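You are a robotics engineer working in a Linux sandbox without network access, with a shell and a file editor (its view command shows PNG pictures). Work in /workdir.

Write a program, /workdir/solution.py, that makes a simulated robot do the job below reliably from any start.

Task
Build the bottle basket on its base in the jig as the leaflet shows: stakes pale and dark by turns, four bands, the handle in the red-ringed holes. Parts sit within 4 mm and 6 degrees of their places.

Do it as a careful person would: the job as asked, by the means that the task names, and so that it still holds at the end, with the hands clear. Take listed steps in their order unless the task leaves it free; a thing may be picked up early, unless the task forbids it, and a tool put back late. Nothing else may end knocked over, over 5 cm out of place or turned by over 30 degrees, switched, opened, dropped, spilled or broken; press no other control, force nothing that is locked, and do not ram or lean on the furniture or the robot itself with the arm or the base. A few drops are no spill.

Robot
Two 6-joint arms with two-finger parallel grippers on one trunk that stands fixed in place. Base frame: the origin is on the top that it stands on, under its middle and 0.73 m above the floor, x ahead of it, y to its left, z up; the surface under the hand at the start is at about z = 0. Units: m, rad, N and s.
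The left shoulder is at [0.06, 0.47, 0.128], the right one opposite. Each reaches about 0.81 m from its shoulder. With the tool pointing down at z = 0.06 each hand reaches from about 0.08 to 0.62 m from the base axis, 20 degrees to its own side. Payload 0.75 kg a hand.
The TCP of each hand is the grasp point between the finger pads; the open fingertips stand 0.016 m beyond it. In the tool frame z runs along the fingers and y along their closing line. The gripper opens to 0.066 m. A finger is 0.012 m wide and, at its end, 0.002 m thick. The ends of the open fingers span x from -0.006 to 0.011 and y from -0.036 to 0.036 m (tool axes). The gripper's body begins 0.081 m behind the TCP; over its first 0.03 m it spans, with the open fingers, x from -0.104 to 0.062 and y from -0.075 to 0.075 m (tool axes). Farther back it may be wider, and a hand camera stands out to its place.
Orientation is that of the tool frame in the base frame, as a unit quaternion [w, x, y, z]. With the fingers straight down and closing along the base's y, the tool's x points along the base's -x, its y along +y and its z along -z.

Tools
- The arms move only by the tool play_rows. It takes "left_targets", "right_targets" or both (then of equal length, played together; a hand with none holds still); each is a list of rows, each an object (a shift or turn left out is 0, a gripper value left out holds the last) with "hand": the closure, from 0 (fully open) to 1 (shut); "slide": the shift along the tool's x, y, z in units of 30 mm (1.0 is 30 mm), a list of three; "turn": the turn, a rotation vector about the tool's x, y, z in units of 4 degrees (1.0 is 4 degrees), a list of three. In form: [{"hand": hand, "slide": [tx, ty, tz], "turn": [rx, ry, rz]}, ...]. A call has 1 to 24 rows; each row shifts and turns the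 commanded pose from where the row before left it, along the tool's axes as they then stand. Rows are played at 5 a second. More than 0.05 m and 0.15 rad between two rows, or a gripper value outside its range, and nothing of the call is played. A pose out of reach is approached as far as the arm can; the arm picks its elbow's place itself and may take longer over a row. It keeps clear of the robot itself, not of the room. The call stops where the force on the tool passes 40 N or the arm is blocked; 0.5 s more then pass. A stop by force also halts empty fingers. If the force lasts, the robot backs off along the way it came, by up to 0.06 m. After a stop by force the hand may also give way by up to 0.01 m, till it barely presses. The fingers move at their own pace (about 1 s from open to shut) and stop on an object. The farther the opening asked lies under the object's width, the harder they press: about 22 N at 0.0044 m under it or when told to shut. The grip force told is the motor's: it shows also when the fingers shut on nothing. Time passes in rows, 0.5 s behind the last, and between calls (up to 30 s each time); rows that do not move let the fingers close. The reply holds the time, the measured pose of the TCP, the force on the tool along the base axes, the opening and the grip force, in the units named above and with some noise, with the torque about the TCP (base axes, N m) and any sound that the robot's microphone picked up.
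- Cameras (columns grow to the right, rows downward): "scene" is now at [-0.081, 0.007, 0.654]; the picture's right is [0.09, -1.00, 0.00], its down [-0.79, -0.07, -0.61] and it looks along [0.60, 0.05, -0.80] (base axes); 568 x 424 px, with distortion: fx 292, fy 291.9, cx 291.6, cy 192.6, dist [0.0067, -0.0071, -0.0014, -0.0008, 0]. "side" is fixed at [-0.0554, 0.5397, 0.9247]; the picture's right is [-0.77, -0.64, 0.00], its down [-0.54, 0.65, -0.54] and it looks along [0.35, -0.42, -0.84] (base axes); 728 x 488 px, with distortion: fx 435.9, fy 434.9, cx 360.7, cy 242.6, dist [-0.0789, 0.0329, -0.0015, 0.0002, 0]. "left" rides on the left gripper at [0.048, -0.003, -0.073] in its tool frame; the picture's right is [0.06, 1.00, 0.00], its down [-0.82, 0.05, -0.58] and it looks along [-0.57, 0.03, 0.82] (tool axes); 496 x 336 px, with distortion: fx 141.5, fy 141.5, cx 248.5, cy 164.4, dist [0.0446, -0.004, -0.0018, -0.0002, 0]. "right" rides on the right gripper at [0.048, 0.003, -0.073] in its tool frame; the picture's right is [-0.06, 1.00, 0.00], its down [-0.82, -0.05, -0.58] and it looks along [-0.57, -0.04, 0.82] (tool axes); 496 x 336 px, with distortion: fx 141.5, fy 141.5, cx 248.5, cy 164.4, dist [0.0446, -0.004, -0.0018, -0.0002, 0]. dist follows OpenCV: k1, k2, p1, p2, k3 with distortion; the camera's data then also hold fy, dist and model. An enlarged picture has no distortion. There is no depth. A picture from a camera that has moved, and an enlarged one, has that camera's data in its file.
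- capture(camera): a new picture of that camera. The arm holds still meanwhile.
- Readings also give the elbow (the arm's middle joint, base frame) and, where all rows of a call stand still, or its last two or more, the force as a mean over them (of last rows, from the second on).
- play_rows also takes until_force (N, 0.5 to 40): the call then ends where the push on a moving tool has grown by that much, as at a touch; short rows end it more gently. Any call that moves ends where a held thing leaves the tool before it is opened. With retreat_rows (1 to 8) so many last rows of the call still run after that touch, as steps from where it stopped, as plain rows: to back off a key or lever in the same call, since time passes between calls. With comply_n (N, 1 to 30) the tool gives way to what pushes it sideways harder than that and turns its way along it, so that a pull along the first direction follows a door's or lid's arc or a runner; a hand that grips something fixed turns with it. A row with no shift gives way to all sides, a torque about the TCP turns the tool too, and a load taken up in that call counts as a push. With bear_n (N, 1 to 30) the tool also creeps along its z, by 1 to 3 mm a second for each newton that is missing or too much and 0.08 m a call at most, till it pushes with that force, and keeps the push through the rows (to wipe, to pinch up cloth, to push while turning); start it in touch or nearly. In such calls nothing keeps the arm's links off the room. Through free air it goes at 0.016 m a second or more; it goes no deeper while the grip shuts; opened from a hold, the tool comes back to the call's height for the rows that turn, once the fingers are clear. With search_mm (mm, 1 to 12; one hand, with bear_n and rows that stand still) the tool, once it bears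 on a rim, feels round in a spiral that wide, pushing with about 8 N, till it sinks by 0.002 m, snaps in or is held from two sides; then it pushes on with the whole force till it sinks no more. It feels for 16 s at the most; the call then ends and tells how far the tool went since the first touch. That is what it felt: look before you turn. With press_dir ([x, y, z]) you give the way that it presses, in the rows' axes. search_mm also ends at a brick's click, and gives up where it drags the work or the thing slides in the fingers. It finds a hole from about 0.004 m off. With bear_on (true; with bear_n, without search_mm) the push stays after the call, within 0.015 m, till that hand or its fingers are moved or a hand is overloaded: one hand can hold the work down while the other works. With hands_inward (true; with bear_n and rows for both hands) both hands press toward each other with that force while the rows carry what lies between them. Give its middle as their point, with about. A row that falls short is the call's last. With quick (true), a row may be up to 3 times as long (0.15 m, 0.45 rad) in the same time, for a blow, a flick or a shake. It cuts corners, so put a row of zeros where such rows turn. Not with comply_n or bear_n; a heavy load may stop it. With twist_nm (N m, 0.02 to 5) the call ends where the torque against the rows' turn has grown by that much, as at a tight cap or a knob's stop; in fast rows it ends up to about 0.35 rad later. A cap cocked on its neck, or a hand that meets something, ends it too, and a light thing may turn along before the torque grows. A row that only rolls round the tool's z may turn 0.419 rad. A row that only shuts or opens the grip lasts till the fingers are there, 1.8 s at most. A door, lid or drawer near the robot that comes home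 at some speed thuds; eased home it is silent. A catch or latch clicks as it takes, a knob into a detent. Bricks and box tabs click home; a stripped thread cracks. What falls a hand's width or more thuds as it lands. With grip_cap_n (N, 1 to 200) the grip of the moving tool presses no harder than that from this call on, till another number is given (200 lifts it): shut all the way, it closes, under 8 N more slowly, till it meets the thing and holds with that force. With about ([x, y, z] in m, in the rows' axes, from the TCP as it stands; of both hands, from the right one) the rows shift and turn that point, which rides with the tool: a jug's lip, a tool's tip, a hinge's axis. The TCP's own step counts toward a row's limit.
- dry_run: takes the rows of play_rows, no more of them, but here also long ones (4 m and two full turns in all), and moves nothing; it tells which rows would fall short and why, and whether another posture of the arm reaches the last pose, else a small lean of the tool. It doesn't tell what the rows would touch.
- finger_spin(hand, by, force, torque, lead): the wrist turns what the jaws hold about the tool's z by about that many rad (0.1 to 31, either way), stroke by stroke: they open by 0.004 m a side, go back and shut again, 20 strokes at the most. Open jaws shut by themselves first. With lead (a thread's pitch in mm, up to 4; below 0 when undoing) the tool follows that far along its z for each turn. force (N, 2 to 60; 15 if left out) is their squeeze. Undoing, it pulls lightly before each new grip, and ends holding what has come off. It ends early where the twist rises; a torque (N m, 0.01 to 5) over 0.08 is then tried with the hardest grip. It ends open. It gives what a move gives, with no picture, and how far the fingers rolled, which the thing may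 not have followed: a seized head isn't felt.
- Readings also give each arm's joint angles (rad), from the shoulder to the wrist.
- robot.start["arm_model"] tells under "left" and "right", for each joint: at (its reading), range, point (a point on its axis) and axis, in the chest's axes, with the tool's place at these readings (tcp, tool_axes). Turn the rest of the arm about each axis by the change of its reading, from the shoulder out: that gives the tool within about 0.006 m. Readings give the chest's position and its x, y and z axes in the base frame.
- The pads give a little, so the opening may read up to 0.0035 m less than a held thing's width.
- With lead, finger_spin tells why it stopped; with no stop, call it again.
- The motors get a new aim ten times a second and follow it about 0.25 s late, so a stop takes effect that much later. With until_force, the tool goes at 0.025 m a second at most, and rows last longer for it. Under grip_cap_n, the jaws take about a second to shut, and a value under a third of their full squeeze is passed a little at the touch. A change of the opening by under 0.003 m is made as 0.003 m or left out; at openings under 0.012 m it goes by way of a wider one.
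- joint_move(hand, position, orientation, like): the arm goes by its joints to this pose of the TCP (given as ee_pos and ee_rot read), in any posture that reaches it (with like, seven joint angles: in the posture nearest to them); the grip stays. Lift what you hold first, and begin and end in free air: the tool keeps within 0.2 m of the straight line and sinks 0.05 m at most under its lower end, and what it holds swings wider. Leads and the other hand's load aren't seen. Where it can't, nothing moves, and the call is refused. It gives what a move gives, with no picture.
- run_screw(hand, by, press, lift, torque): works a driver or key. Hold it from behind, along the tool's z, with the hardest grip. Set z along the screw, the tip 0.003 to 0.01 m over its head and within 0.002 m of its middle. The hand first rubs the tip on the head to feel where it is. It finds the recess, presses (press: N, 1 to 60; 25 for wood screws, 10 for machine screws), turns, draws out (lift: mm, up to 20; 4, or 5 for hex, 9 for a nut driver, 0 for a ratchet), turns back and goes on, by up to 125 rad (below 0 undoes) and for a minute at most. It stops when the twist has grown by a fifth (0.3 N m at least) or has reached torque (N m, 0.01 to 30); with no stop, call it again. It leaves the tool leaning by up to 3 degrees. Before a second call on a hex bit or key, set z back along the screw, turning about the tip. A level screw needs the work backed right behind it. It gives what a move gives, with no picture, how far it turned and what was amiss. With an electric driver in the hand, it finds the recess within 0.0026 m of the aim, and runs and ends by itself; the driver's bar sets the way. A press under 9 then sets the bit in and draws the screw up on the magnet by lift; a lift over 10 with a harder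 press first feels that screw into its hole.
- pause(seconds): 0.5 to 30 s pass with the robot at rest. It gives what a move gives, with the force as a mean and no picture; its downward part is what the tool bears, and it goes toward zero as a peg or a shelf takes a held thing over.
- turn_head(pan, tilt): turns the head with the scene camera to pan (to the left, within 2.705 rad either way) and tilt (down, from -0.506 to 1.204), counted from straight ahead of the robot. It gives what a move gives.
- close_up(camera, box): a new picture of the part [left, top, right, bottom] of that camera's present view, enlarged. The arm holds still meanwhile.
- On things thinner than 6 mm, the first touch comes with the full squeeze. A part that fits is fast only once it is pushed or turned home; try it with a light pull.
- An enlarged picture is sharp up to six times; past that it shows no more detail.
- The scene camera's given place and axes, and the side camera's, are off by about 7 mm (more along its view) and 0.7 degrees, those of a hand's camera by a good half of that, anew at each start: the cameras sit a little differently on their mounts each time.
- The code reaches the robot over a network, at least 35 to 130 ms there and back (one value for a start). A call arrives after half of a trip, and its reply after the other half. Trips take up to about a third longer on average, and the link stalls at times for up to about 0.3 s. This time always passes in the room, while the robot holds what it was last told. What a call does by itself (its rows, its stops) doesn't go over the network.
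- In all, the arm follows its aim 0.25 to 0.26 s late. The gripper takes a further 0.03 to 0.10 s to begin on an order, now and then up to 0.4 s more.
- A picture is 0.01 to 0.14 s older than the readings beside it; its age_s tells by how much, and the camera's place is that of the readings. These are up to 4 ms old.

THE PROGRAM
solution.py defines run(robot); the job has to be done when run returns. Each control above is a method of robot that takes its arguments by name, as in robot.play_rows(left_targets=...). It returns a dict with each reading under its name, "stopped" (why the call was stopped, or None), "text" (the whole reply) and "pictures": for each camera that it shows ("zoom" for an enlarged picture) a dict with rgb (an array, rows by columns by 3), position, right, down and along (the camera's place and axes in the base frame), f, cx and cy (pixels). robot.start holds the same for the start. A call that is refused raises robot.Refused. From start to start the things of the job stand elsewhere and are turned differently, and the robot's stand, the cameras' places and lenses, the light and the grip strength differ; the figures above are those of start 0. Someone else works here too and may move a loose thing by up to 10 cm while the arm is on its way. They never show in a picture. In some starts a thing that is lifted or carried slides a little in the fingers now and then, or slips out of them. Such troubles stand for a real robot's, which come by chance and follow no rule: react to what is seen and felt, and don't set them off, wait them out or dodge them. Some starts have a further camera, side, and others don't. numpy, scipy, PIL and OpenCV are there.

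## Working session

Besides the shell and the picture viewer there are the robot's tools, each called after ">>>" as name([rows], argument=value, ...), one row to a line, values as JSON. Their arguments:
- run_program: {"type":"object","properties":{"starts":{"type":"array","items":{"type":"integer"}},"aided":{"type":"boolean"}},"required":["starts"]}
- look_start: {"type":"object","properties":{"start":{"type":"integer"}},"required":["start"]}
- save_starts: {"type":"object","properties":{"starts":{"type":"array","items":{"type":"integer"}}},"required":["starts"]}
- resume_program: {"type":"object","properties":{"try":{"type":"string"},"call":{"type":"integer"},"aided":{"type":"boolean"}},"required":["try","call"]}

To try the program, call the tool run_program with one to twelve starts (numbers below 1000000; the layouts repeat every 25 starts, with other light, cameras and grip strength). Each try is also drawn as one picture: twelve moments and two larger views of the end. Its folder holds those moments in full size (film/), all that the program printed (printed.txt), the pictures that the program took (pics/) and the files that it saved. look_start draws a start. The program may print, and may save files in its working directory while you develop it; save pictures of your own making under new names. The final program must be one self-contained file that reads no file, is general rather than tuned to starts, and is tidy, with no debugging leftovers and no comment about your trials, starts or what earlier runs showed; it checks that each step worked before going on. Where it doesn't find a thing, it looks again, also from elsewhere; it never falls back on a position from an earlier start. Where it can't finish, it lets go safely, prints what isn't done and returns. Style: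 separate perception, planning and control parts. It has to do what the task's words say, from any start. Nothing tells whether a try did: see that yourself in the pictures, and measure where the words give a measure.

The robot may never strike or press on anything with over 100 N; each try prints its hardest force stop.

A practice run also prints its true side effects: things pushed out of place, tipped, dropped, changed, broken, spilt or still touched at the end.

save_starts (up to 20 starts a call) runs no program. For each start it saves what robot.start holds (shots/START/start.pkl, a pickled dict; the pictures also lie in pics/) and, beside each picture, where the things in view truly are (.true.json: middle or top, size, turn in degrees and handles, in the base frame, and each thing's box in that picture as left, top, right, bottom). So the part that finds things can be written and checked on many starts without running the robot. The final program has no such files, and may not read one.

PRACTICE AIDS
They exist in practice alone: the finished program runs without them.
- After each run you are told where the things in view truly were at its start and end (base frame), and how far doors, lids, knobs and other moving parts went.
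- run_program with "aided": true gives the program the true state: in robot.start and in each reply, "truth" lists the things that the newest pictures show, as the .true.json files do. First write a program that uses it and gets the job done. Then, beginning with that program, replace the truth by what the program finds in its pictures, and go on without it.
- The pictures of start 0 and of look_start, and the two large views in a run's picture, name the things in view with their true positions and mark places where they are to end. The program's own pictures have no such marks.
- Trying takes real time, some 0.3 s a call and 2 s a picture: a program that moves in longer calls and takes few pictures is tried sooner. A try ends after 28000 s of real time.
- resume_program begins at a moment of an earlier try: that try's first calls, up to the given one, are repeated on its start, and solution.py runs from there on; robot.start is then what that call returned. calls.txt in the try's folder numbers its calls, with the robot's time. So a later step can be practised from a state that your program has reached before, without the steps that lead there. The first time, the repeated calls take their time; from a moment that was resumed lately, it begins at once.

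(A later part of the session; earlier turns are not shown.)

```bash
cd /workdir; cat > nt.sh <<'EOF'
# sh nt.sh run from count
sed -e 's/racked \[[^]]*\] \[[^]]*\] [0-9.]* op [0-9.]* //' -e 's/\] \[0\.[0-9]* 0\.[0-9]* 0\.[0-9]*\] [0-9.]* lu/] lu/g' runs/$1/notes.txt | grep -A${3:-30} -m1 "$2" | cut -c1-${4:-230}
EOF
sh nt.sh 031_start29 "dark 14" 24; echo; sh nt.sh 031_start42 "pale 9" 40
```

```text
60 dark 14 (8 0.8) held [-0.2 -1.4 -1.5 0.1 -1.4 -1.5] lu 95 [-0.8 0.5 7.7] [2.8 1.7 -1.3] MISS
    (8 0.7) held [-0.1 0.0 0.0 -1.6 -0.3 0.0] lu 105 [-0.5 0.2 3.3] [4.5 -0.0 -0.7] MISS
    (7 0.5) held [-0.4 0.0 1.0 -5.1 0.5 1.1] lu 115 [0.1 -0.7 5.7] [6.5 -1.3 -0.3] MISS
    (5 0.7) held [1.2 0.3 -0.6 17.2 -0.6 0.4] lu 125 [-0.7 0.2 0.9] [3.8 0.4 -1.6] MISS
    (7 1.5) held [-1.3 -0.1 0.1 -13.5 0.0 0.6] lu 135 [-0.1 0.2 3.9] [4.2 -0.1 -1.1] MISS
    (7 1.1) held [0.1 0.3 0.3 1.4 0.1 0.3] lu 160 [0.0 0.3 4.6] [4.7 -0.4 -0.3] MISS
    (6 0.3) held [0.5 -0.3 -0.2 7.3 -1.3 -0.0] lu 170 [-0.1 -0.6 3.9] [5.7 -1.0 -3.4] MISS
    (7 0.4) held [-0.9 0.4 0.1 -10.6 1.2 0.5] lu 186 [-0.5 -0.5 4.7] [5.1 -0.6 -1.8] MISS
    (5 0.3) held [0.7 0.1 0.2 8.4 -0.6 0.4] lu 211 [-0.4 0.0 1.5] [5.8 1.6 -4.2] slid [-0.0] [0.59] 
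217 dark 12 (7 0.9) held [0.4 -0.3 -0.0 5.3 -0.7 0.1] lu 237 [-0.1 -0.6 5.2] [6.0 0.1 -0.7] MISS
    (8 0.7) held [-0.3 0.2 0.3 -4.1 -0.2 0.4] lu 252 [0.1 -0.2 3.9] [1.1 -0.2 -10.8] slid [-0.8] [0.60] 
258 dark 2 (6 0.0) held [0.2 0.4 -0.8 3.5 -0.6 -0.8] lu 283 [-1.0 -0.2 3.1] [4.4 0.1 -0.4] MISS
    (7 0.8) held [-0.3 -0.0 1.2 -4.1 0.5 1.2] lu 293 [-0.2 -0.9 6.1] [7.9 -0.3 -0.8] MISS
    (7 0.4) held [-0.5 -0.5 0.4 -5.9 -0.0 0.5] lu 303 [-0.5 0.0 5.2] [7.0 -0.5 -0.4] MISS
    (6 0.5) held [-0.5 -0.3 0.7 -5.7 0.2 0.8] lu 313 [0.2 -0.7 6.1] [1.6 -0.0 -7.8] slid [-1.0] [0.60] 
318 dark 10 (7 0.4) held [0.3 0.3 0.3 3.1 -0.1 0.3] lu 348 [-0.9 0.3 4.7] [5.6 -0.9 0.0] MISS
    (7 0.8) held [-0.3 0.0 1.1 -5.6 0.3 1.2] lu 363 [0.2 1.0 6.1] [-0.3 -0.1 -10.5] slid [-1.6] [0.58] 
368 dark 4 (5 0.9) held [0.3 0.2 0.3 3.2 -0.8 0.3] lu 388 [-0.6 -0.6 6.0] [5.9 -0.7 0.4] MISS
    (5 0.6) held [-0.3 0.0 0.4 -4.1 0.3 0.4] lu 398 [-0.4 0.2 6.6] [5.3 0.8 0.1] MISS
    (5 0.4) held [-0.3 -0.1 0.6 -3.9 0.2 0.6] lu 413 [-0.5 -0.1 5.0] [0.3 -0.5 -6.8] slid [-1.5] [0.50] 
418 dark 6 (5 0.2) held [0.2 -0.2 0.1 3.1 -0.2 0.2] lu 443 [0.0 -0.6 5.6] [0.9 -0.4 -11.2] slid [-0.6] [0.63] 
tops

452 dark 14 TROUBLE 452 no dark stake is left in the rack


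242 pale 9 (6 0.4) held [-0.1 1.6 1.8 0.6 1.5 1.8] [0.62 0.67 0.56] 1.69 AGAIN (6 0.7) held [-0.1 1.7 1.6 0.6 1.4 1.6] lu 269 [-0.3 -0.1 6.3] [7.3 -0.8 0.1] MISS
    (6 0.7) held [-0.3 0.0 0.9 -5.8 0.2 1.0] lu 279 [0.9 -0.2 5.6] [8.0 -0.2 0.8] MISS
    (6 0.4) held [-0.4 -0.1 0.7 -5.9 -0.2 0.9] lu 289 [-0.3 0.0 4.8] [8.4 -0.8 1.0] MISS
    (5 0.2) held [-0.4 -0.3 0.9 -7.7 0.3 1.2] lu 314 [1.2 -0.5 8.5] [1.0 -0.1 -7.2] slid [-0.4] [0.63] 
319 pale 11 (4 0.1) held [0.2 0.3 0.8 2.0 0.6 0.8] lu 344 [0.4 0.5 6.2] [6.0 -0.2 -0.2] MISS
    (4 0.3) held [-0.2 -0.0 0.9 -4.2 -0.1 1.0] lu 354 [0.8 0.3 6.3] [8.0 -1.0 0.4] MISS
    (4 0.4) held [-0.3 -0.4 0.9 -6.9 0.8 1.0] lu 364 [0.6 0.2 5.3] [1.3 0.2 -8.4] slid [2.8] [0.63] 
369 pale 7 (4 0.4) held [0.2 0.1 0.9 1.4 -0.0 0.9] lu 389 [-0.9 0.2 2.9] [6.3 -0.8 0.1] MISS
    (4 0.4) held [-0.4 0.0 1.0 -6.2 0.1 1.2] lu 404 [-0.2 -0.8 6.0] [0.8 -0.5 -7.4] slid [-0.3] [0.66] 
409 pale 13 racked [-7.3 -0.5 -0.4] [0.26 0.59] 1.88 (3 0.3) held [0.1 0.2 0.5 0.6 -0.3 0.5] lu 441 [0.4 0.6 5.4] [8.6 1.4 -0.7] MISS
    (3 0.4) held [-0.4 -0.3 0.9 -7.3 -0.1 1.1] lu 451 [0.1 0.7 5.6] [5.6 1.3 0.4] MISS
    (3 0.1) held [-0.3 0.2 1.0 -4.9 0.0 1.1] lu 466 [0.8 -0.3 7.2] [5.9 1.0 1.2] MISS
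    (3 0.3) held [-0.3 0.0 0.2 -3.5 -0.2 0.3] lu 481 [-0.1 -0.2 5.5] [1.9 -0.7 -7.1] slid [-0.5] [0.66] 
486 pale 5 (2 0.2) held [0.2 -0.0 0.8 1.9 0.4 0.8] lu 511 [-0.2 1.0 7.0] [7.1 1.5 0.1] MISS
    (2 0.2) held [-0.3 -0.3 0.7 -6.3 -0.2 0.8] lu 521 [0.2 0.5 6.9] [7.0 2.0 0.7] MISS
    (2 0.3) held [-0.4 0.2 0.8 -5.5 -0.7 0.9] lu 531 [0.4 -0.1 3.4] [7.8 0.1 0.9] MISS
    (2 0.2) held [-0.3 -0.2 0.6 -5.6 0.7 0.7] lu 546 [0.1 0.5 3.4] [9.7 0.8 0.8] MISS
    (2 0.2) held [-0.5 -0.2 0.0 -7.1 0.0 0.2] lu 556 [-0.8 0.0 4.0] [7.1 0.7 1.0] MISS
    (2 0.1) held [-0.4 0.1 1.5 -5.9 -0.0 1.6] lu 566 [0.6 -0.6 4.0] [6.4 2.1 1.7] MISS
    (2 0.1) held [-0.4 -0.0 0.4 -5.3 -0.3 0.5] lu 581 [-0.5 0.9 4.3] [7.5 2.5 1.7] MISS
    (1 0.5) held [0.0 -0.0 0.1 -0.2 0.4 0.1] lu 591 [-0.3 -0.4 4.6] [7.7 1.0 1.0] MISS
    (1 0.4) held [0.1 -0.1 -0.0 0.8 -0.1 -0.0] lu 601 [0.4 -0.1 3.8] [7.0 1.0 -0.0] MISS
    (1 0.1) held [0.0 0.0 0.3 -0.2 0.8 0.3] [0.76 0.54 0.29] 0.38 AGAIN (1 0.1) held [0.3 -0.3 0.3 3.2 1.3 0.4] lu 618 [0.1 0.3 4.1] [7.9 1.4 -3.2] MISS
    (2 1.0) held [-0.1 0.2 -0.2 -0.0 0.1 -0.2] [0.69 0.40 0.28] 0.32 AGAIN (1 0.7) held [-0.6 0.1 0.2 -7.5 1.7 0.4] lu 636 [-0.2 0.4 5.8] [6.7 2.1 -4.9] slid [-0.3] [0.59] 
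642 pale 15 (1 0.7) held [-0.0 0.7 1.0 0.8 -0.1 1.0] lu 662 [-0.1 -0.2 4.5] [8.1 -0.3 -1.1] MISS
    (1 0.3) held [-0.2 -0.3 1.7 -5.9 -0.4 1.8] [0.60 0.58 0.63] 1.32 AGAIN (1 0.2) held [-0.2 -0.1 1.8 -5.9 -0.5 1.9] lu 684 [-0.3 -0.4 2.1] [9.0 -0.6 -0.2] MISS
    (1 0.3) held [-0.5 -0.1 1.2 -9.1 0.3 1.5] lu 694 [-0.4 -0.0 2.2] [8.7 0.2 0.8] MISS
    (1 0.6) held [-0.5 -0.1 1.0 -7.4 -0.0 1.2] lu 709 [-0.3 -0.9 2.7] [9.2 -0.5 1.2] MISS
    (1 0.4) held [-0.6 -0.1 0.9 -7.8 -0.3 1.1] lu 724 [0.3 -0.3 4.5] [9.1 -0.7 1.6] MISS
    (1 0.3) held [-0.4 -0.1 -0.1 -5.5 0.6 0.0] lu 739 [-0.3 -0.4 3.5] [1.0 -0.1 -7.8] slid [-0.1] [0.67] 
744 pale 3 (1 0.1) held [0.0 0.2 1.2 -1.5 0.1 1.3] lu 774 [0.2 1.1 3.3] [8.9 -0.2 0.4] MISS
    (1 0.2) held [-0.4 -0.0 0.9 -6.5 0.1 1.0] lu 784 [0.2 -0.3 3.1] [7.5 -1.8 0.8] MISS
    (1 0.1) held [-0.3 -0.1 0.5 -5.4 0.0 0.6] lu 794 [-0.4 0.4 5.5] [7.8 -1.3 0.9] MISS
    (1 0.4) held [-0.4 -0.0 0.9 -6.7 -0.0 1.1] lu 804 [-0.5 -0.0 4.9] [8.6 -1.9 1.1] MISS
    (1 0.4) held [0.5 -0.0 0.4 7.5 0.6 0.5] lu 814 [-0.1 -0.2 3.2] [8.1 -2.0 -0.1] MISS
    (1 0.2) held [-0.1 0.2 0.4 -0.1 2.0 0.4] lu 834 [-0.1 0.5 3.8] [0.4 0.6 -10.4] slid [-0.1] [0.64] 
839 pale 1 (1 0.8) held [0.1 0.2 1.0 1.2 -0.2 1.0] lu 859 [0.5 0.7 3.8] [9.1 0.9 -0.1] MISS
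    (1 0.2) held [-0.3 -0.1 1.3 -5.7 -0.5 1.4] lu 869 [0.1 0.5 5.1] [8.1 3.7 0.7] MISS
    (1 0.4) held [-0.4 -0.3 0.5 -7.1 1.0 0.7] lu 889 [0.2 -0.1 5.8] [8.4 -0.2 0.8] MISS
    (1 0.4) held [-0.5 -0.9 -0.4 -6.6 -0.1 -0.3] lu 904 [-0.8 -0.3 4.4] [8.0 -0.0 -0.2] MISS
    (1 0.3) held [-0.7 0.5 1.3 -7.5 -0.5 1.5] lu 919 [-0.1 0.2 4.0] [8.1 1.4 0.7] MISS
```

```bash
cd /workdir && wc -l src/*.py && cat src/60_job.py
```

```text
   263 src/10_geometry.py
    89 src/20_calibration.py
   125 src/30_perception_base.py
   299 src/32_perception_rods.py
    88 src/34_perception_bands.py
   330 src/40_planning.py
   298 src/50_control.py
   649 src/60_job.py
  2141 total


# ======================================================================================
# The job
# ======================================================================================

def search_offsets(step):
    """Level offsets to try after misses: none at first, then ever wider round about."""
    return [np.zeros(3)] * 3 + [step * np.sqrt(1 + k / 3) * heading(2.4 * k) for k in range(10)]


class Workshop:
    """The robot, what it knows of the table, and the moves that all steps share."""

    def __init__(self, robot):
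        self.link = Link(robot)
        self.arms = [Arm(self.link, side) for side in ("left", "right")]
        self.head = Head(self.link)
        self.scene = Scene([arm.reach.shoulder for arm in self.arms])
        self.middle = np.array([0.35, 0.04, 0.04])      # where the head looks to see the work

    def arms_near(self, point):
        return sorted(self.arms, key=lambda arm: np.linalg.norm(arm.reach.shoulder - point))

    def travel(self, arm, target):
        """Takes an arm to a pose, with the other one out of its way."""
        for other in self.arms:
            if other is not arm:
                self.park(other)
        arm.travel(target, self.scene.pillars())

    def lift_clear(self, arm):
        lowest = apply(arm.pose, arm.shape)[:, 2].min()
        if lowest < STAKE_TOP + 0.01:
            arm.rise(STAKE_TOP + 0.02 - lowest)

    def park(self, arm):
        target = parking_pose(arm.reach)
        if np.linalg.norm(arm.pose[:3, 3] - target[:3, 3]) > 0.05:
            self.lift_clear(arm)
            arm.travel(target, self.scene.pillars())

    def clear_view(self):
        for arm in self.arms:
            self.park(arm)

    def put_back(self, arm):
        """Returns what a hand holds to where it was taken."""
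        load = arm.load
        tool = arm.placing(load.origin)
        edge = shifted(tool, load.depth * UP)
        feet = apply(load.held, load.outline[load.outline[:, 2] < load.outline[:, 2].min() + 0.001])
        self.lift_clear(arm)
        self.travel(arm, shifted(edge, 0.02 * UP))
        if load.depth:
            any(arm.pass_edge(shifted(edge, offset), feet) for offset in search_offsets(0.001))
        arm.descend(tool, (0.008, 0.002), free=False)
        arm.grip(0.02)
        if load.returned is not None:
            load.returned()

    def free_hands(self):
        for arm in self.arms:
            if arm.load is not None:
                self.put_back(arm)
        self.clear_view()

    def give_up(self):
        """Lets go of what the hands hold without dropping it, and takes them away."""
        with suppress(Trouble):
            self.free_hands()
        for arm in self.arms:
            with suppress(Trouble):
                if arm.load is not None:
                    arm.feel_down()
                    arm.grip(0.02)
                self.park(arm)

    def persist(self, tries, step, *arguments):
        """Runs a step. After a trouble it frees the hands and runs it again, so many times at most."""
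        for _ in range(tries - 1):
            try:
                return step(*arguments)
            except Trouble as trouble:
                print(f"Trying again, because {trouble}.")
                note("TROUBLE", ncall(), trouble)  # dev
                self.free_hands()
        return step(*arguments)

    def measure_load(self, arm, measure, spots, points):
        """Measures the load at one tool pose after another, till two results agree at its points.

        What was known before counts as a first result.
        """
        results = [arm.load.held]
        for spot in spots:
            arm.move(spot)
            seen = measure(arm)
            if seen is not None:
                held = inverse(arm.pose) @ seen
                if any(np.abs(apply(held, points) - apply(old, points)).max() < 0.0016 for old in results):
                    arm.load.held = held
                    return
                results.append(held)
            note("AGAIN", end=" ")  # dev
        raise Trouble(f"the {arm.load.name} is not seen clearly in the fingers")

    def head_views(self):
        """The head's view of the table's middle, then views turned to either side."""
        for aside in (0.0, 0.3, -0.3):
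            self.head.face(self.middle + (-0.2 * abs(aside), aside, 0))
            yield self.head.survey()

    def look_from_head(self, points, margin):
        """An enlarged picture from the direction in which the head camera was levelled."""
        self.head.face(self.middle)
        return self.head.look(points, margin)

    def look_at_basket(self):
        self.clear_view()
        outline = self.scene.base.outline
        return self.look_from_head(np.vstack([outline, at_height(outline, STAKE_TOP)]), 0.012)

    def find_base(self):
        for view in self.head_views():
            for guess in base_candidates(view):
                found = find_base(self.head.look(Base(guess, 0.0).outline), guess)
                if found:
                    self.scene.base, placed = found
                    self.head.correction = inverse(placed.given) @ placed.frame
                    self.middle = self.head.target
                    return
        raise Trouble("the base was not found")

    def find_holder(self, shade):
        """The feet of the rods that stand in a rack or in the handle's block."""
        for view in self.head_views():
            feet, _ = find_uprights(view, shade, self.scene.base.centre, 0.42, 0.003)
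            near = self.head.look(np.vstack([circle(feet.mean(0) + z * UP, 0.08) for z in (0, 0.15)]))
            feet, score = find_uprights(near, shade, feet.mean(0), 0.03, 0.001)
            note(shade, mm(feet.mean(0) - self.scene.base.centre), score)  # dev
            if score > 0.5:
                return feet
        raise Trouble(f"the {shade} rods were not found")

    def survey(self):
        scene = self.scene
        self.clear_view()
        self.find_base()
        scene.table = table_corners(self.head.survey())
        for arm in self.arms:
            arm.reach.keep_within(scene.table)
        note(scene.base, scene.table)  # dev
        for shade in STAKE_HOLES:
            scene.racks[shade] = self.find_holder(shade)
            scene.racked[shade] = set(range(len(scene.racks[shade])))
        scene.block = self.find_holder("handle")
        scene.handle = standing_handle(*scene.block)

    def sight_holes(self, arm, view, search=False):
        """Refines the arm's model by the empty holes in its view. Returns the corrected view."""
        base = self.scene.base
        if search:
            ring, _ = match_hole_ring(view, base.centre, base.angle + np.radians(np.arange(-10, 11, 2.5)))
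            marks, seen = locate_holes(view, base.holes, ring, 0.005)
            if len(marks) >= 6:
                view = arm.model.learn(arm.joints, view, marks, seen, keep=False)
        empty = base.holes[[k for k in range(HOLE_COUNT) if k not in self.scene.stakes]]
        marks, seen = locate_holes(view, empty, empty, 0.004)
        if len(marks) == 0:
            return view
        note("(%d %.1f)" % (len(marks), 1e3 * np.linalg.norm((seen - marks).mean(0))), end=" ")  # dev
        arm.sightings += len(marks)
        return arm.model.learn(arm.joints, view, marks, seen)

    def calibrate(self, arm):
        base = self.scene.base
        basket = pillar(base.centre, BASE_RADIUS, STAKE_TOP)
        for view in SURVEY_VIEWS:
            target = viewing_pose(arm.reach, base.centre, view, [basket, *self.scene.pillars()])
            if target is not None:
                self.travel(arm, target)
                self.sight_holes(arm, arm.look(base.outline), search=arm.sightings < 36)
        note("\n", arm.side, mm(arm.model.values))  # dev
        if arm.sightings < 50:
            raise Trouble(f"the {arm.side} hand's camera did not find the holes")

    def nudge(self, point, direction):
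        """Pushes whatever stands out beyond a point back to it, with the pad of one finger."""
        for arm in self.arms_near(point):
            tool = plan_nudge(arm.reach, point, direction, self.scene.stake_pillars())
            if tool is None:
                continue
            lift = STAKE_TOP + 0.025 - point[2]
            arm.grip(FULL_OPENING)
            self.travel(arm, shifted(tool, lift * UP))
            arm.descend(tool, np.linspace(lift, 0, 7)[1:])
            pad = apply(arm.pose, (0, 0, FINGER_END - 0.003))
            note("nudge", arm.side, mm(pad - point - 0.021 * direction), end=" ")  # dev
            arm.grip(2 * (pad - point) @ direction)
            arm.grip(FULL_OPENING)
            arm.rise(lift, 0.012)
            return
        note("NONUDGE", end=" ")  # dev


class StakeWork:
    """Takes stakes from their racks and stands them in the base."""

    OUTLINE = shaft(0.0, STAKE_LENGTH)[::3]

    def __init__(self, shop):
        self.shop, self.scene = shop, shop.scene
        self.attempts = Counter()       # by shade and place in the rack

    def set_all(self, shade):
        arm = self.shop.arms_near(self.scene.racks[shade].mean(0))[0]
        holes = self.scene.base.holes
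        order = sorted(STAKE_HOLES[shade], key=lambda k: -np.linalg.norm(holes[k] - arm.reach.shoulder))
        self.locate_rack(arm, shade)
        for _ in range(3):
            for index in order:
                if index not in self.scene.stakes:
                    self.shop.persist(3, self.set_one, arm, shade, index)
                    checkpoint()  # dev
            self.check()
            if self.scene.stakes >= set(order):
                return
        raise Trouble(f"not all {shade} stakes stand")

    def locate_rack(self, arm, shade):
        """Corrects the rack's place by the camera of the hand that will take from it."""
        middle = self.scene.racks[shade].mean(0)
        for swivel in (0, 25, -25):
            target = viewing_pose(arm.reach, at_height(middle, 0.07), (swivel, 35, 2, 0.0, 0.25),
                                  self.scene.pillars())
            if target is None:
                continue
            self.shop.travel(arm, target)
            view = arm.look(np.vstack([circle(middle + z * UP, 0.075) for z in (0.02, 0.14)]))
            feet, score = match_uprights(view, shade, self.scene.racks[shade], 0.012, 0.001,
                                         np.radians(np.arange(-6, 7, 2)))
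            note("rack", shade, mm(feet.mean(0) - middle), score)  # dev
            if score > 0.5:
                self.scene.racks[shade] = feet
                return

    def set_one(self, arm, shade, index):
        note("\n%d" % ncall(), shade, index, end=" ")  # dev
        hole = self.scene.base.holes[index]
        self.take_racked(arm, shade, hole)
        self.insert(arm, hole)
        self.scene.stakes.add(index)

    def take_racked(self, arm, shade, hole):
        """Draws the nearest stake out of its rack."""
        scene, feet = self.scene, self.scene.racks[shade]
        if not scene.racked[shade]:
            raise Trouble(f"no {shade} stake is left in the rack")
        slot = min(scene.racked[shade],
                   key=lambda k: (self.attempts[shade, k], np.linalg.norm(feet[k] - arm.reach.shoulder)))
        self.attempts[shade, slot] += 1
        top = at_height(feet[slot], RACK_FLOOR + STAKE_LENGTH)
        others = [p for p in scene.pillars() if p != pillar(top, STAKE_RADIUS, top[2])]
        plan = plan_stake(arm.reach, top, hole, others)
        if plan is None:
            raise Trouble("a stake or its hole is out of reach")
        hold, frame = plan
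        arm.grip(0.020)
        for aside in (0.0, 0.012, -0.012):
            self.shop.travel(arm, shifted(frame @ hold, 0.036 * UP + aside * frame[:3, 1]))
            seen = self.measure_racked(arm, frame)
            load = Load(f"{shade} stake", self.OUTLINE, 2 * STAKE_RADIUS, pose(seen.frame[:3, 3], frame[:3, :3]),
                        RACK_TOP - RACK_FLOOR, partial(scene.racked[shade].add, slot))
            if seen.shows() and arm.pinch(load, hold):
                break
        else:
            raise Trouble(f"a {shade} stake could not be gripped")
        scene.racked[shade].remove(slot)
        arm.move(shifted(arm.pose, 0.03 * UP), 0.008)
        arm.move(carrying_pose(arm.reach, frame, load.held, STAKE_TOP + 0.014))

    def measure_racked(self, arm, frame):
        view = arm.look(apply(frame, [(0, 0.015, 0.02), (0, -0.015, 0.02), (0, 0, -0.09)]))
        features = [Rod(shaft(0.006, 0.08), (0.006, 0.005)), End(TOP, UP, (0.006, 0.001))]
        seen = measure_part(frame, (0.004, 0.004, 0.001, 0.015, 0.015, 0.001), [(view, features, 1)])
        note("racked", mm((inverse(frame) @ seen.frame)[:3, 3]), seen.scores, seen.misfit, end=" ")  # dev
        return seen

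    def look_at_held(self, arm):
        return arm.look(apply(arm.carried, [(0, 0, 0.012), (-0.025, 0, -0.14), (0.02, 0, -0.126)]))

    def measure_held(self, arm):
        """The held stake's frame, as the hand's camera shows it over the base, or None."""
        view = self.shop.sight_holes(arm, self.look_at_held(arm))
        features = [End(TOP, UP, (0.008, 0.002)), Rod(shaft(0.07, 0.11), (0.004, 0.006)),
                    End(TIP, -UP, (0.016, 0.0006))]
        seen = measure_part(arm.carried, (0.002, 0.001, 0.004, 0.02, 0.05, 0.001), [(view, features, 1)])
        note("held", mm(apply(inverse(arm.carried) @ seen.frame, [TOP, TIP]) - [TOP, TIP]), seen.scores, seen.misfit, end=" ")  # dev
        return seen.frame if seen.shows() else None

    def has_entered(self, arm):
        """Whether the tip is down in the hole, rather than the stake pushed up through the fingers."""
        seen = measure_part(arm.carried, (1e-4, 1e-4, 0.01, 1e-4, 1e-4, 1e-4),
                            [(self.look_at_held(arm), [End(TOP, UP, (0.009, 0.001))], 1)])
        note("slid", mm((inverse(arm.carried) @ seen.frame)[2, 3]), seen.scores, end=" ")  # dev
        return max(apply(frame, TIP)[2] for frame in (seen.frame, arm.carried)) < BASE_TOP - 0.004

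    def insert(self, arm, hole):
        """Carries a stake into the ring, measures it there, and lets it down into its hole."""
        scene, load = self.scene, arm.load
        stance = stake_stance(arm.reach, at_height(hole, STAKE_TOP + 0.005), inverse(load.held), 0.014,
                              scene.pillars(), 0.025, False)
        if stance is None:
            raise Trouble("a hole is out of reach")
        axes = stance[1][:3, :3]
        middle = pose(scene.base.centre, axes)
        self.shop.travel(arm, carrying_pose(arm.reach, middle, load.held, STAKE_TOP + 0.019))
        for offset in search_offsets(0.0009):
< truncated lines 330-372 >
...:
        """Tips those stakes inward whose tops would stand in a band's way."""
        centre = self.scene.base.centre
        for _ in range(3):
            outward = [level(top - centre) for top in self.find_tops(self.shop.look_at_basket()).values()]
            outward = [unit(v) for v in outward if np.linalg.norm(v) > HOLE_CIRCLE + 0.0018]
            if not outward:
                return
            for direction in outward:
                point = centre + (HOLE_CIRCLE + STAKE_RADIUS - 0.0015) * direction
                self.shop.nudge(at_height(point, STAKE_TOP - 0.012), -direction)


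class BandWork:
    """Lays the bands round the stakes."""

    OUTLINE = np.vstack([band_wall(24, 0.0), band_wall(24, BAND_HEIGHT)])
    SEEN = 0.4                  # the least score of a band that is believed

    def __init__(self, shop, stakes):
        self.shop, self.scene, self.stakes = shop, shop.scene, stakes

    def set_next(self):
        colour = BAND_ORDER[self.scene.layers]
        note("\n%d" % ncall(), colour, end=" ")  # dev
        self.stakes.gather()
        arm, plan = self.choose(self.find(colour))
        self.take(arm, plan, colour)
        self.slip_over(arm, plan)
        arm.move(arm.placing(plan.place), 0.006)
        note("let go", mm(arm.carried[:3, 3] - self.scene.base.centre), end=" ")  # dev
        arm.grip(0.009)
        arm.rise(STAKE_TOP + 0.01 - plan.place[2, 3], 0.012)
        self.centre_top_band()
        self.scene.layers += 1

    def find(self, colour):
        """The frame of a band of this colour on the table. Notes where the others lie."""
        scene = self.scene
        self.shop.clear_view()
        for view in self.shop.head_views():
            scene.loose_bands = []
            for middle, score in band_candidates(view, scene.base.centre - (0.1, 0, 0)):
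                if score < 0.6 or np.linalg.norm(middle - scene.base.centre) < JIG_RADIUS:
                    continue
                near = self.shop.head.look(circle(middle, 0.095))
                frame, score = fit_band([near], pose(middle), TOP, (0.004, 0.004, 0.0005, 0.003, 0.003, 0.001))
                if score > self.SEEN:
                    scene.loose_bands.append((band_colour(near, frame), level(frame[:3, 3])))
            note([(c, mm(m[:2])) for c, m in scene.loose_bands], end=" ")  # dev
            for k in np.argsort([middle[1] for _, middle in scene.loose_bands]):
                if scene.loose_bands[k][0] == colour:
                    return pose(scene.loose_bands.pop(k)[1])
        raise Trouble(f"no {colour} band was found")

    def choose(self, lying):
        for arm in self.shop.arms_near(lying[:3, 3]):
            plan = plan_band(arm.reach, self.scene, lying)
            if plan is not None:
                return arm, plan
        raise Trouble("a band is out of reach")

    def take(self, arm, plan, colour):
        """Lifts a band by its wall."""
        frame = plan.pick
        self.shop.travel(arm, shifted(frame @ plan.hold, 0.09 * UP))
        arm.grip(0.03)
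        view = arm.look(apply(frame, circle(TOP, 0.09)))
        seen, score = fit_band([view], frame, TOP, (0.008, 0.008, 0.002, 0.01, 0.01, 0.001),
                               apply(arm.pose, arm.shape))
        note(arm.side, "lying", mm(seen[:3, 3] - frame[:3, 3]), score, end=" ")  # dev
        if score < self.SEEN:
            raise Trouble(f"the {colour} band is no longer where it lay")
        frame = shifted(frame, level(seen[:3, 3] - frame[:3, 3]))
        if not arm.pinch(Load(f"{colour} band", self.OUTLINE, BAND_WALL, frame), plan.hold):
            raise Trouble(f"the {colour} band was not gripped")
        arm.rise(0.03, 0.01)
        arm.rise(STAKE_TOP - 0.005, 0.03)
        self.shop.measure_load(arm, partial(self.measure_held, plan), self.spots(arm.pose), self.OUTLINE)

    @staticmethod
    def spots(tool):
        return [shifted(tool, by) for by in ((0, 0, 0), (0, 0, 0.012), (0.01, 0, 0.004), (0, 0.01, 0.008))]

    def measure_held(self, plan, arm):
        """The held band's frame, as the hand's camera shows it, or None."""
        view = arm.look(apply(arm.carried, circle(BAND_HEIGHT / 2 * UP, 0.085)))
        seen, score = fit_band([view], arm.carried, plan.pinch, (0.002, 0.001, 0.002, 0.05, 0.04, 0.06),
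                               apply(arm.pose, gripper_surface(BAND_WALL)))
        note("held", mm(seen[:3, 3] - arm.carried[:3, 3]), np.degrees(turn_vector(inverse(arm.carried) @ seen)), score, end=" ")  # dev
        return seen if score > self.SEEN else None

    def slip_over(self, arm, plan):
        """Brings the band's lower rim down past the tops of all stakes."""
        entry = pose(at_height(plan.place[:3, 3], STAKE_TOP), plan.place[:3, :3])
        self.shop.travel(arm, arm.placing(shifted(entry, 0.028 * UP)))
        offset = np.zeros(3)
        for _ in range(5):
            self.shop.measure_load(arm, partial(self.measure_held, plan), self.spots(arm.pose), self.OUTLINE)
            target = arm.placing(shifted(entry, offset))
            arm.line_up(shifted(target, 0.007 * UP), arm.load.held[:3, 3], 0.001)
            arm.descend(target, (0.002, -0.003, -0.008, -0.014), free=False)
            seen = self.measure_held(plan, arm)
            seen = arm.carried if seen is None else seen
            if apply(seen, band_wall(24, 0.0))[:, 2].max() < STAKE_TOP - 0.005:
                return
            note("CAUGHT\n    ", end="")  # dev
            offset = 0.5 * offset - 0.002 * unit(level(seen[:3, 2] - arm.carried[:3, 2]) + 1e-9)
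            arm.load.held = inverse(arm.pose) @ seen
            arm.rise(0.04, 0.01)
        raise Trouble("a band does not pass the stakes")

    def centre_top_band(self):
        """Checks that the newest band lies on the stack and pushes it to the middle."""
        seat = at_height(self.scene.base.centre, BASE_TOP + self.scene.layers * BAND_HEIGHT)
        for left in reversed(range(4)):
            seen, score = fit_band([self.shop.look_at_basket()], pose(seat), TOP,
                                   (0.004, 0.004, 0.0003, 0.003, 0.003, 0.001))
            offset = level(seen[:3, 3] - seat)
            note("\n    seated", mm(offset), score, truth_near(self.shop.link, "band", seat), end=" ")  # dev
            if score < self.SEEN or np.linalg.norm(offset) > 0.011:
                raise Trouble("a band has not come down on the stack")
            if np.linalg.norm(offset) < 0.002 or self.scene.layers == 0 or not left:
                return
            self.shop.nudge(seat + BAND_OUTSIDE * unit(offset) + (BAND_HEIGHT - 0.005) * UP, -unit(offset))


class HandleWork:
    """Stands the handle in the red-ringed holes."""

    OUTLINE = np.vstack([shaft(0, LEG_LENGTH)[::3], shaft(0, LEG_LENGTH, HANDLE_SPAN)[::3], arch(0, 180, 15)])
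    FAR_ARCH = [Rod(arch(110, 175), (0.008, 0.008)), Rod(arch(60, 110), (0.005, 0.005))]

    def __init__(self, shop):
        self.shop, self.scene = shop, shop.scene

    def set(self):
        note("\n%d" % ncall(), "handle", end=" ")  # dev
        arm, standing, hold, seat = self.choose()
        self.take(arm, standing, hold)
        self.insert(arm, seat)
        arm.grip(0.02)
        arm.move(arm.pose @ pose((0, 0, -0.045)), 0.01)
        self.scene.handle = seat

    def choose(self):
        """An arm, the handle's frame in its block, the hold on it, and its frame in the basket."""
        for arm in self.shop.arms_near(self.scene.block.mean(0)):
            near, far = sorted(self.scene.block, key=lambda foot: np.linalg.norm(foot - arm.reach.shoulder))
            for standing in (standing_handle(near, far), standing_handle(far, near)):
                plan = plan_handle(arm.reach, self.scene, standing)
                if plan is not None:
                    return (arm, standing, *plan)
        raise Trouble("the handle is out of reach")

    def take(self, arm, frame, hold):
        """Draws the handle out of its block."""
        arm.grip(FULL_OPENING)
        self.shop.travel(arm, shifted(frame @ hold @ pose((0, 0, -0.07)), 0.03 * UP))
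        view = arm.look(apply(frame, 1.15 * self.OUTLINE))
        features = [Rod(shaft(0, 0.09), (0.015, 0.015)), Rod(shaft(0, 0.09, HANDLE_SPAN), (0.012, 0.012)),
                    Rod(arch(10, 70), (0.008, 0.008)), Rod(arch(70, 130), (0.005, 0.005))]
        seen = measure_part(frame, (0.008, 0.008, 0.001, 0.02, 0.005, 0.06), [(view, features, 1)])
        note("standing", mm(seen.frame[:3, 3] - frame[:3, 3]), seen.scores, seen.misfit, end=" ")  # dev
        if not seen.shows(slice(3)):
            raise Trouble("the handle is not seen in its block")
        frame = pose(seen.frame[:3, 3], turn(bearing(seen.frame[:3, 0]) * UP))
        arm.grip(0.03)
        load = Load("handle", self.OUTLINE, 2 * STAKE_RADIUS, frame, BLOCK_TOP - RACK_FLOOR,
                    partial(setattr, self.scene, "handle", frame))
        if not arm.pinch(load, hold):
            raise Trouble("the handle was not gripped")
        self.scene.handle = None
        arm.rise(0.04, 0.008)
        arm.rise(0.1)
        self.measure_at(arm, arm.carried)

    def measure_at(self, arm, frame):
        spots = [arm.placing(shifted(frame, by * UP)) for by in (0, 0.012, 0.004, 0.016, 0.008)]
        self.shop.measure_load(arm, self.measure_held, spots, HANDLE_TIPS)

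    def look_at_held(self, arm):
        return self.shop.look_from_head(apply(arm.carried, self.OUTLINE), 0.03)

    def measure_held(self, arm):
        """The held handle's frame, as the head's and the hand's camera show it, or None."""
        far = self.look_at_held(arm)
        near = arm.look(apply(arm.carried, [(-0.02, 0, 0), (0.136, 0, -0.06), *circle(HANDLE_TIPS[0], 0.025),
                                            *circle(HANDLE_TIPS[1], 0.02)]))
        by_hand = [Rod(shaft(0.022, 0.123), (0.003, 0.005)), Rod(shaft(0.08, 0.123, HANDLE_SPAN), (0.007, 0.007)),
                   End(HANDLE_TIPS[1], -UP, (0.008, 0.0006))]
        by_head = [*self.FAR_ARCH, Rod(shaft(0, 0.1, HANDLE_SPAN), (0.006, 0.006))]
        doubt = 3 + 40 * np.linalg.norm(level(arm.carried[:3, 3] - self.scene.base.centre))   # of the head's view
        looks = [(near, by_hand, 1), (far, by_head, doubt), (near, [End(HANDLE_TIPS[0], -UP, (0.005, 0.0006))], 1)]
        guess = search_held_handle([far, near], arm.carried, arm.pose[:3, 1])
        seen = measure_part(guess, (0.0015, 0.0015, 0.002, 0.03, 0.04, 0.03), looks)
        note("held", mm(apply(inverse(arm.carried) @ seen.frame, [TOP, *HANDLE_TIPS]) - [TOP, *HANDLE_TIPS]), seen.scores, seen.misfit, end=" ")  # dev
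        return seen.frame if seen.shows(slice(4)) else None

    def insert(self, arm, seat):
        """Lets the legs down inside the bands and into their holes."""
        ledges = BASE_TOP + BAND_HEIGHT * np.arange(len(BAND_ORDER), -1, -1)
        above = shifted(seat, (STAKE_LENGTH + 0.012) * UP)
        self.shop.travel(arm, arm.placing(above))
        for offset in search_offsets(0.001):
            self.measure_at(arm, above)
            if all(self.pass_ledge(arm, shifted(seat, offset), z) for z in ledges):
                arm.descend(arm.placing(seat), (0.004, 0.001))
                return
            note("MISS\n    ", end="")  # dev
            arm.move(arm.placing(above), 0.008)
        raise Trouble("the handle does not go into its holes")

    def pass_ledge(self, arm, seat, z):
        """Takes the tips down past a band's upper rim or the base's top. Tells whether both got by."""
        note("\n    ledge", end=" ")  # dev
        target = arm.placing(shifted(seat, (z - HOLE_FLOOR) * UP))
        tips = apply(arm.load.held, HANDLE_TIPS)
        if not any(arm.pass_edge(target, tips, 0.0011 if z == BASE_TOP else 0.0015) for _ in range(2)):
            return False
        seen = measure_part(arm.carried, (0.001, 0.001, 0.004, 0.003, 0.04, 0.003),
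                            [(self.look_at_held(arm), self.FAR_ARCH, 5)])
        note("seen", mm(apply(seen.frame, HANDLE_TIPS)[:, 2] - z), seen.scores, end=" ")  # dev
        return seen.shows() and apply(seen.frame, HANDLE_TIPS)[:, 2].max() < z - 0.003

    def straighten(self):
        """Checks that the handle stands in its holes, and sets it upright if it leans."""
        seat = self.scene.handle
        features = [Rod(arch(65, 115), (0.012, 0.012)), Rod(arch(15, 65), (0.005, 0.003)),
                    Rod(arch(115, 165), (0.003, 0.005))]
        for tolerance in np.linspace(0.0038, 0.007, 14):
            self.shop.clear_view()
            view = self.shop.look_from_head(apply(seat, self.OUTLINE), 0.025)
            seen = measure_part(seat, (0.001, 0.008, 0.001, 0.05, 0.003, 0.003), [(view, features, 3)])
            note("\ncheck", mm(apply(inverse(seat) @ seen.frame, [TOP, CROWN]) - [TOP, CROWN]), seen.scores, seen.misfit)  # dev
            if not seen.shows():
                raise Trouble("the handle is not seen in the basket")
            if np.linalg.norm(apply(seen.frame, CROWN) - apply(seat, CROWN)) < tolerance:
                return
            self.centre_crown(seat)
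        raise Trouble("the handle keeps leaning")

    def centre_crown(self, seat):
        """Closes the fingers loosely on either side of the handle's top."""
        for arm in self.shop.arms_near(apply(seat, CROWN)):
            tool = plan_crown_hold(arm.reach, seat)
            if tool is not None:
                note("crown", arm.side)  # dev
                arm.grip(0.045)
                self.shop.travel(arm, shifted(tool, 0.04 * UP))
                arm.line_up(tool, TOP, 0.0006)
                arm.grip(0.0095)
                self.shop.link.call("pause", seconds=1.5)
                arm.grip(0.03)
                arm.rise(0.04)
                return


class Job:
    """The leaflet's steps, in their order."""

    def __init__(self, robot):
        self.shop = shop = Workshop(robot)
        stakes = StakeWork(shop)
        bands, handle = BandWork(shop, stakes), HandleWork(shop)
        self.steps = [("finding the parts", shop.survey)]
        self.steps += [(f"checking the {arm.side} arm", partial(shop.calibrate, arm)) for arm in shop.arms]
        self.steps += [(f"{shade} stakes", partial(stakes.set_all, shade)) for shade in STAKE_HOLES]
        self.steps += [(f"{colour} band", partial(shop.persist, 3, bands.set_next)) for colour in BAND_ORDER]
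        self.steps += [("handle", partial(shop.persist, 3, handle.set)),
                       ("checking the handle", partial(shop.persist, 2, handle.straighten))]

    def build(self):
        while self.steps:
            self.steps[0][1]()
            self.steps.pop(0)
            checkpoint()  # dev


def run(robot):
    job = Job(robot)
    restore(job)  # dev
    try:
        job.build()
        print("The basket is built.")
    except Trouble as trouble:
        job.shop.give_up()
        print(f"Stopped because {trouble}. Not done: {', '.join(name for name, _ in job.steps)}.")
```

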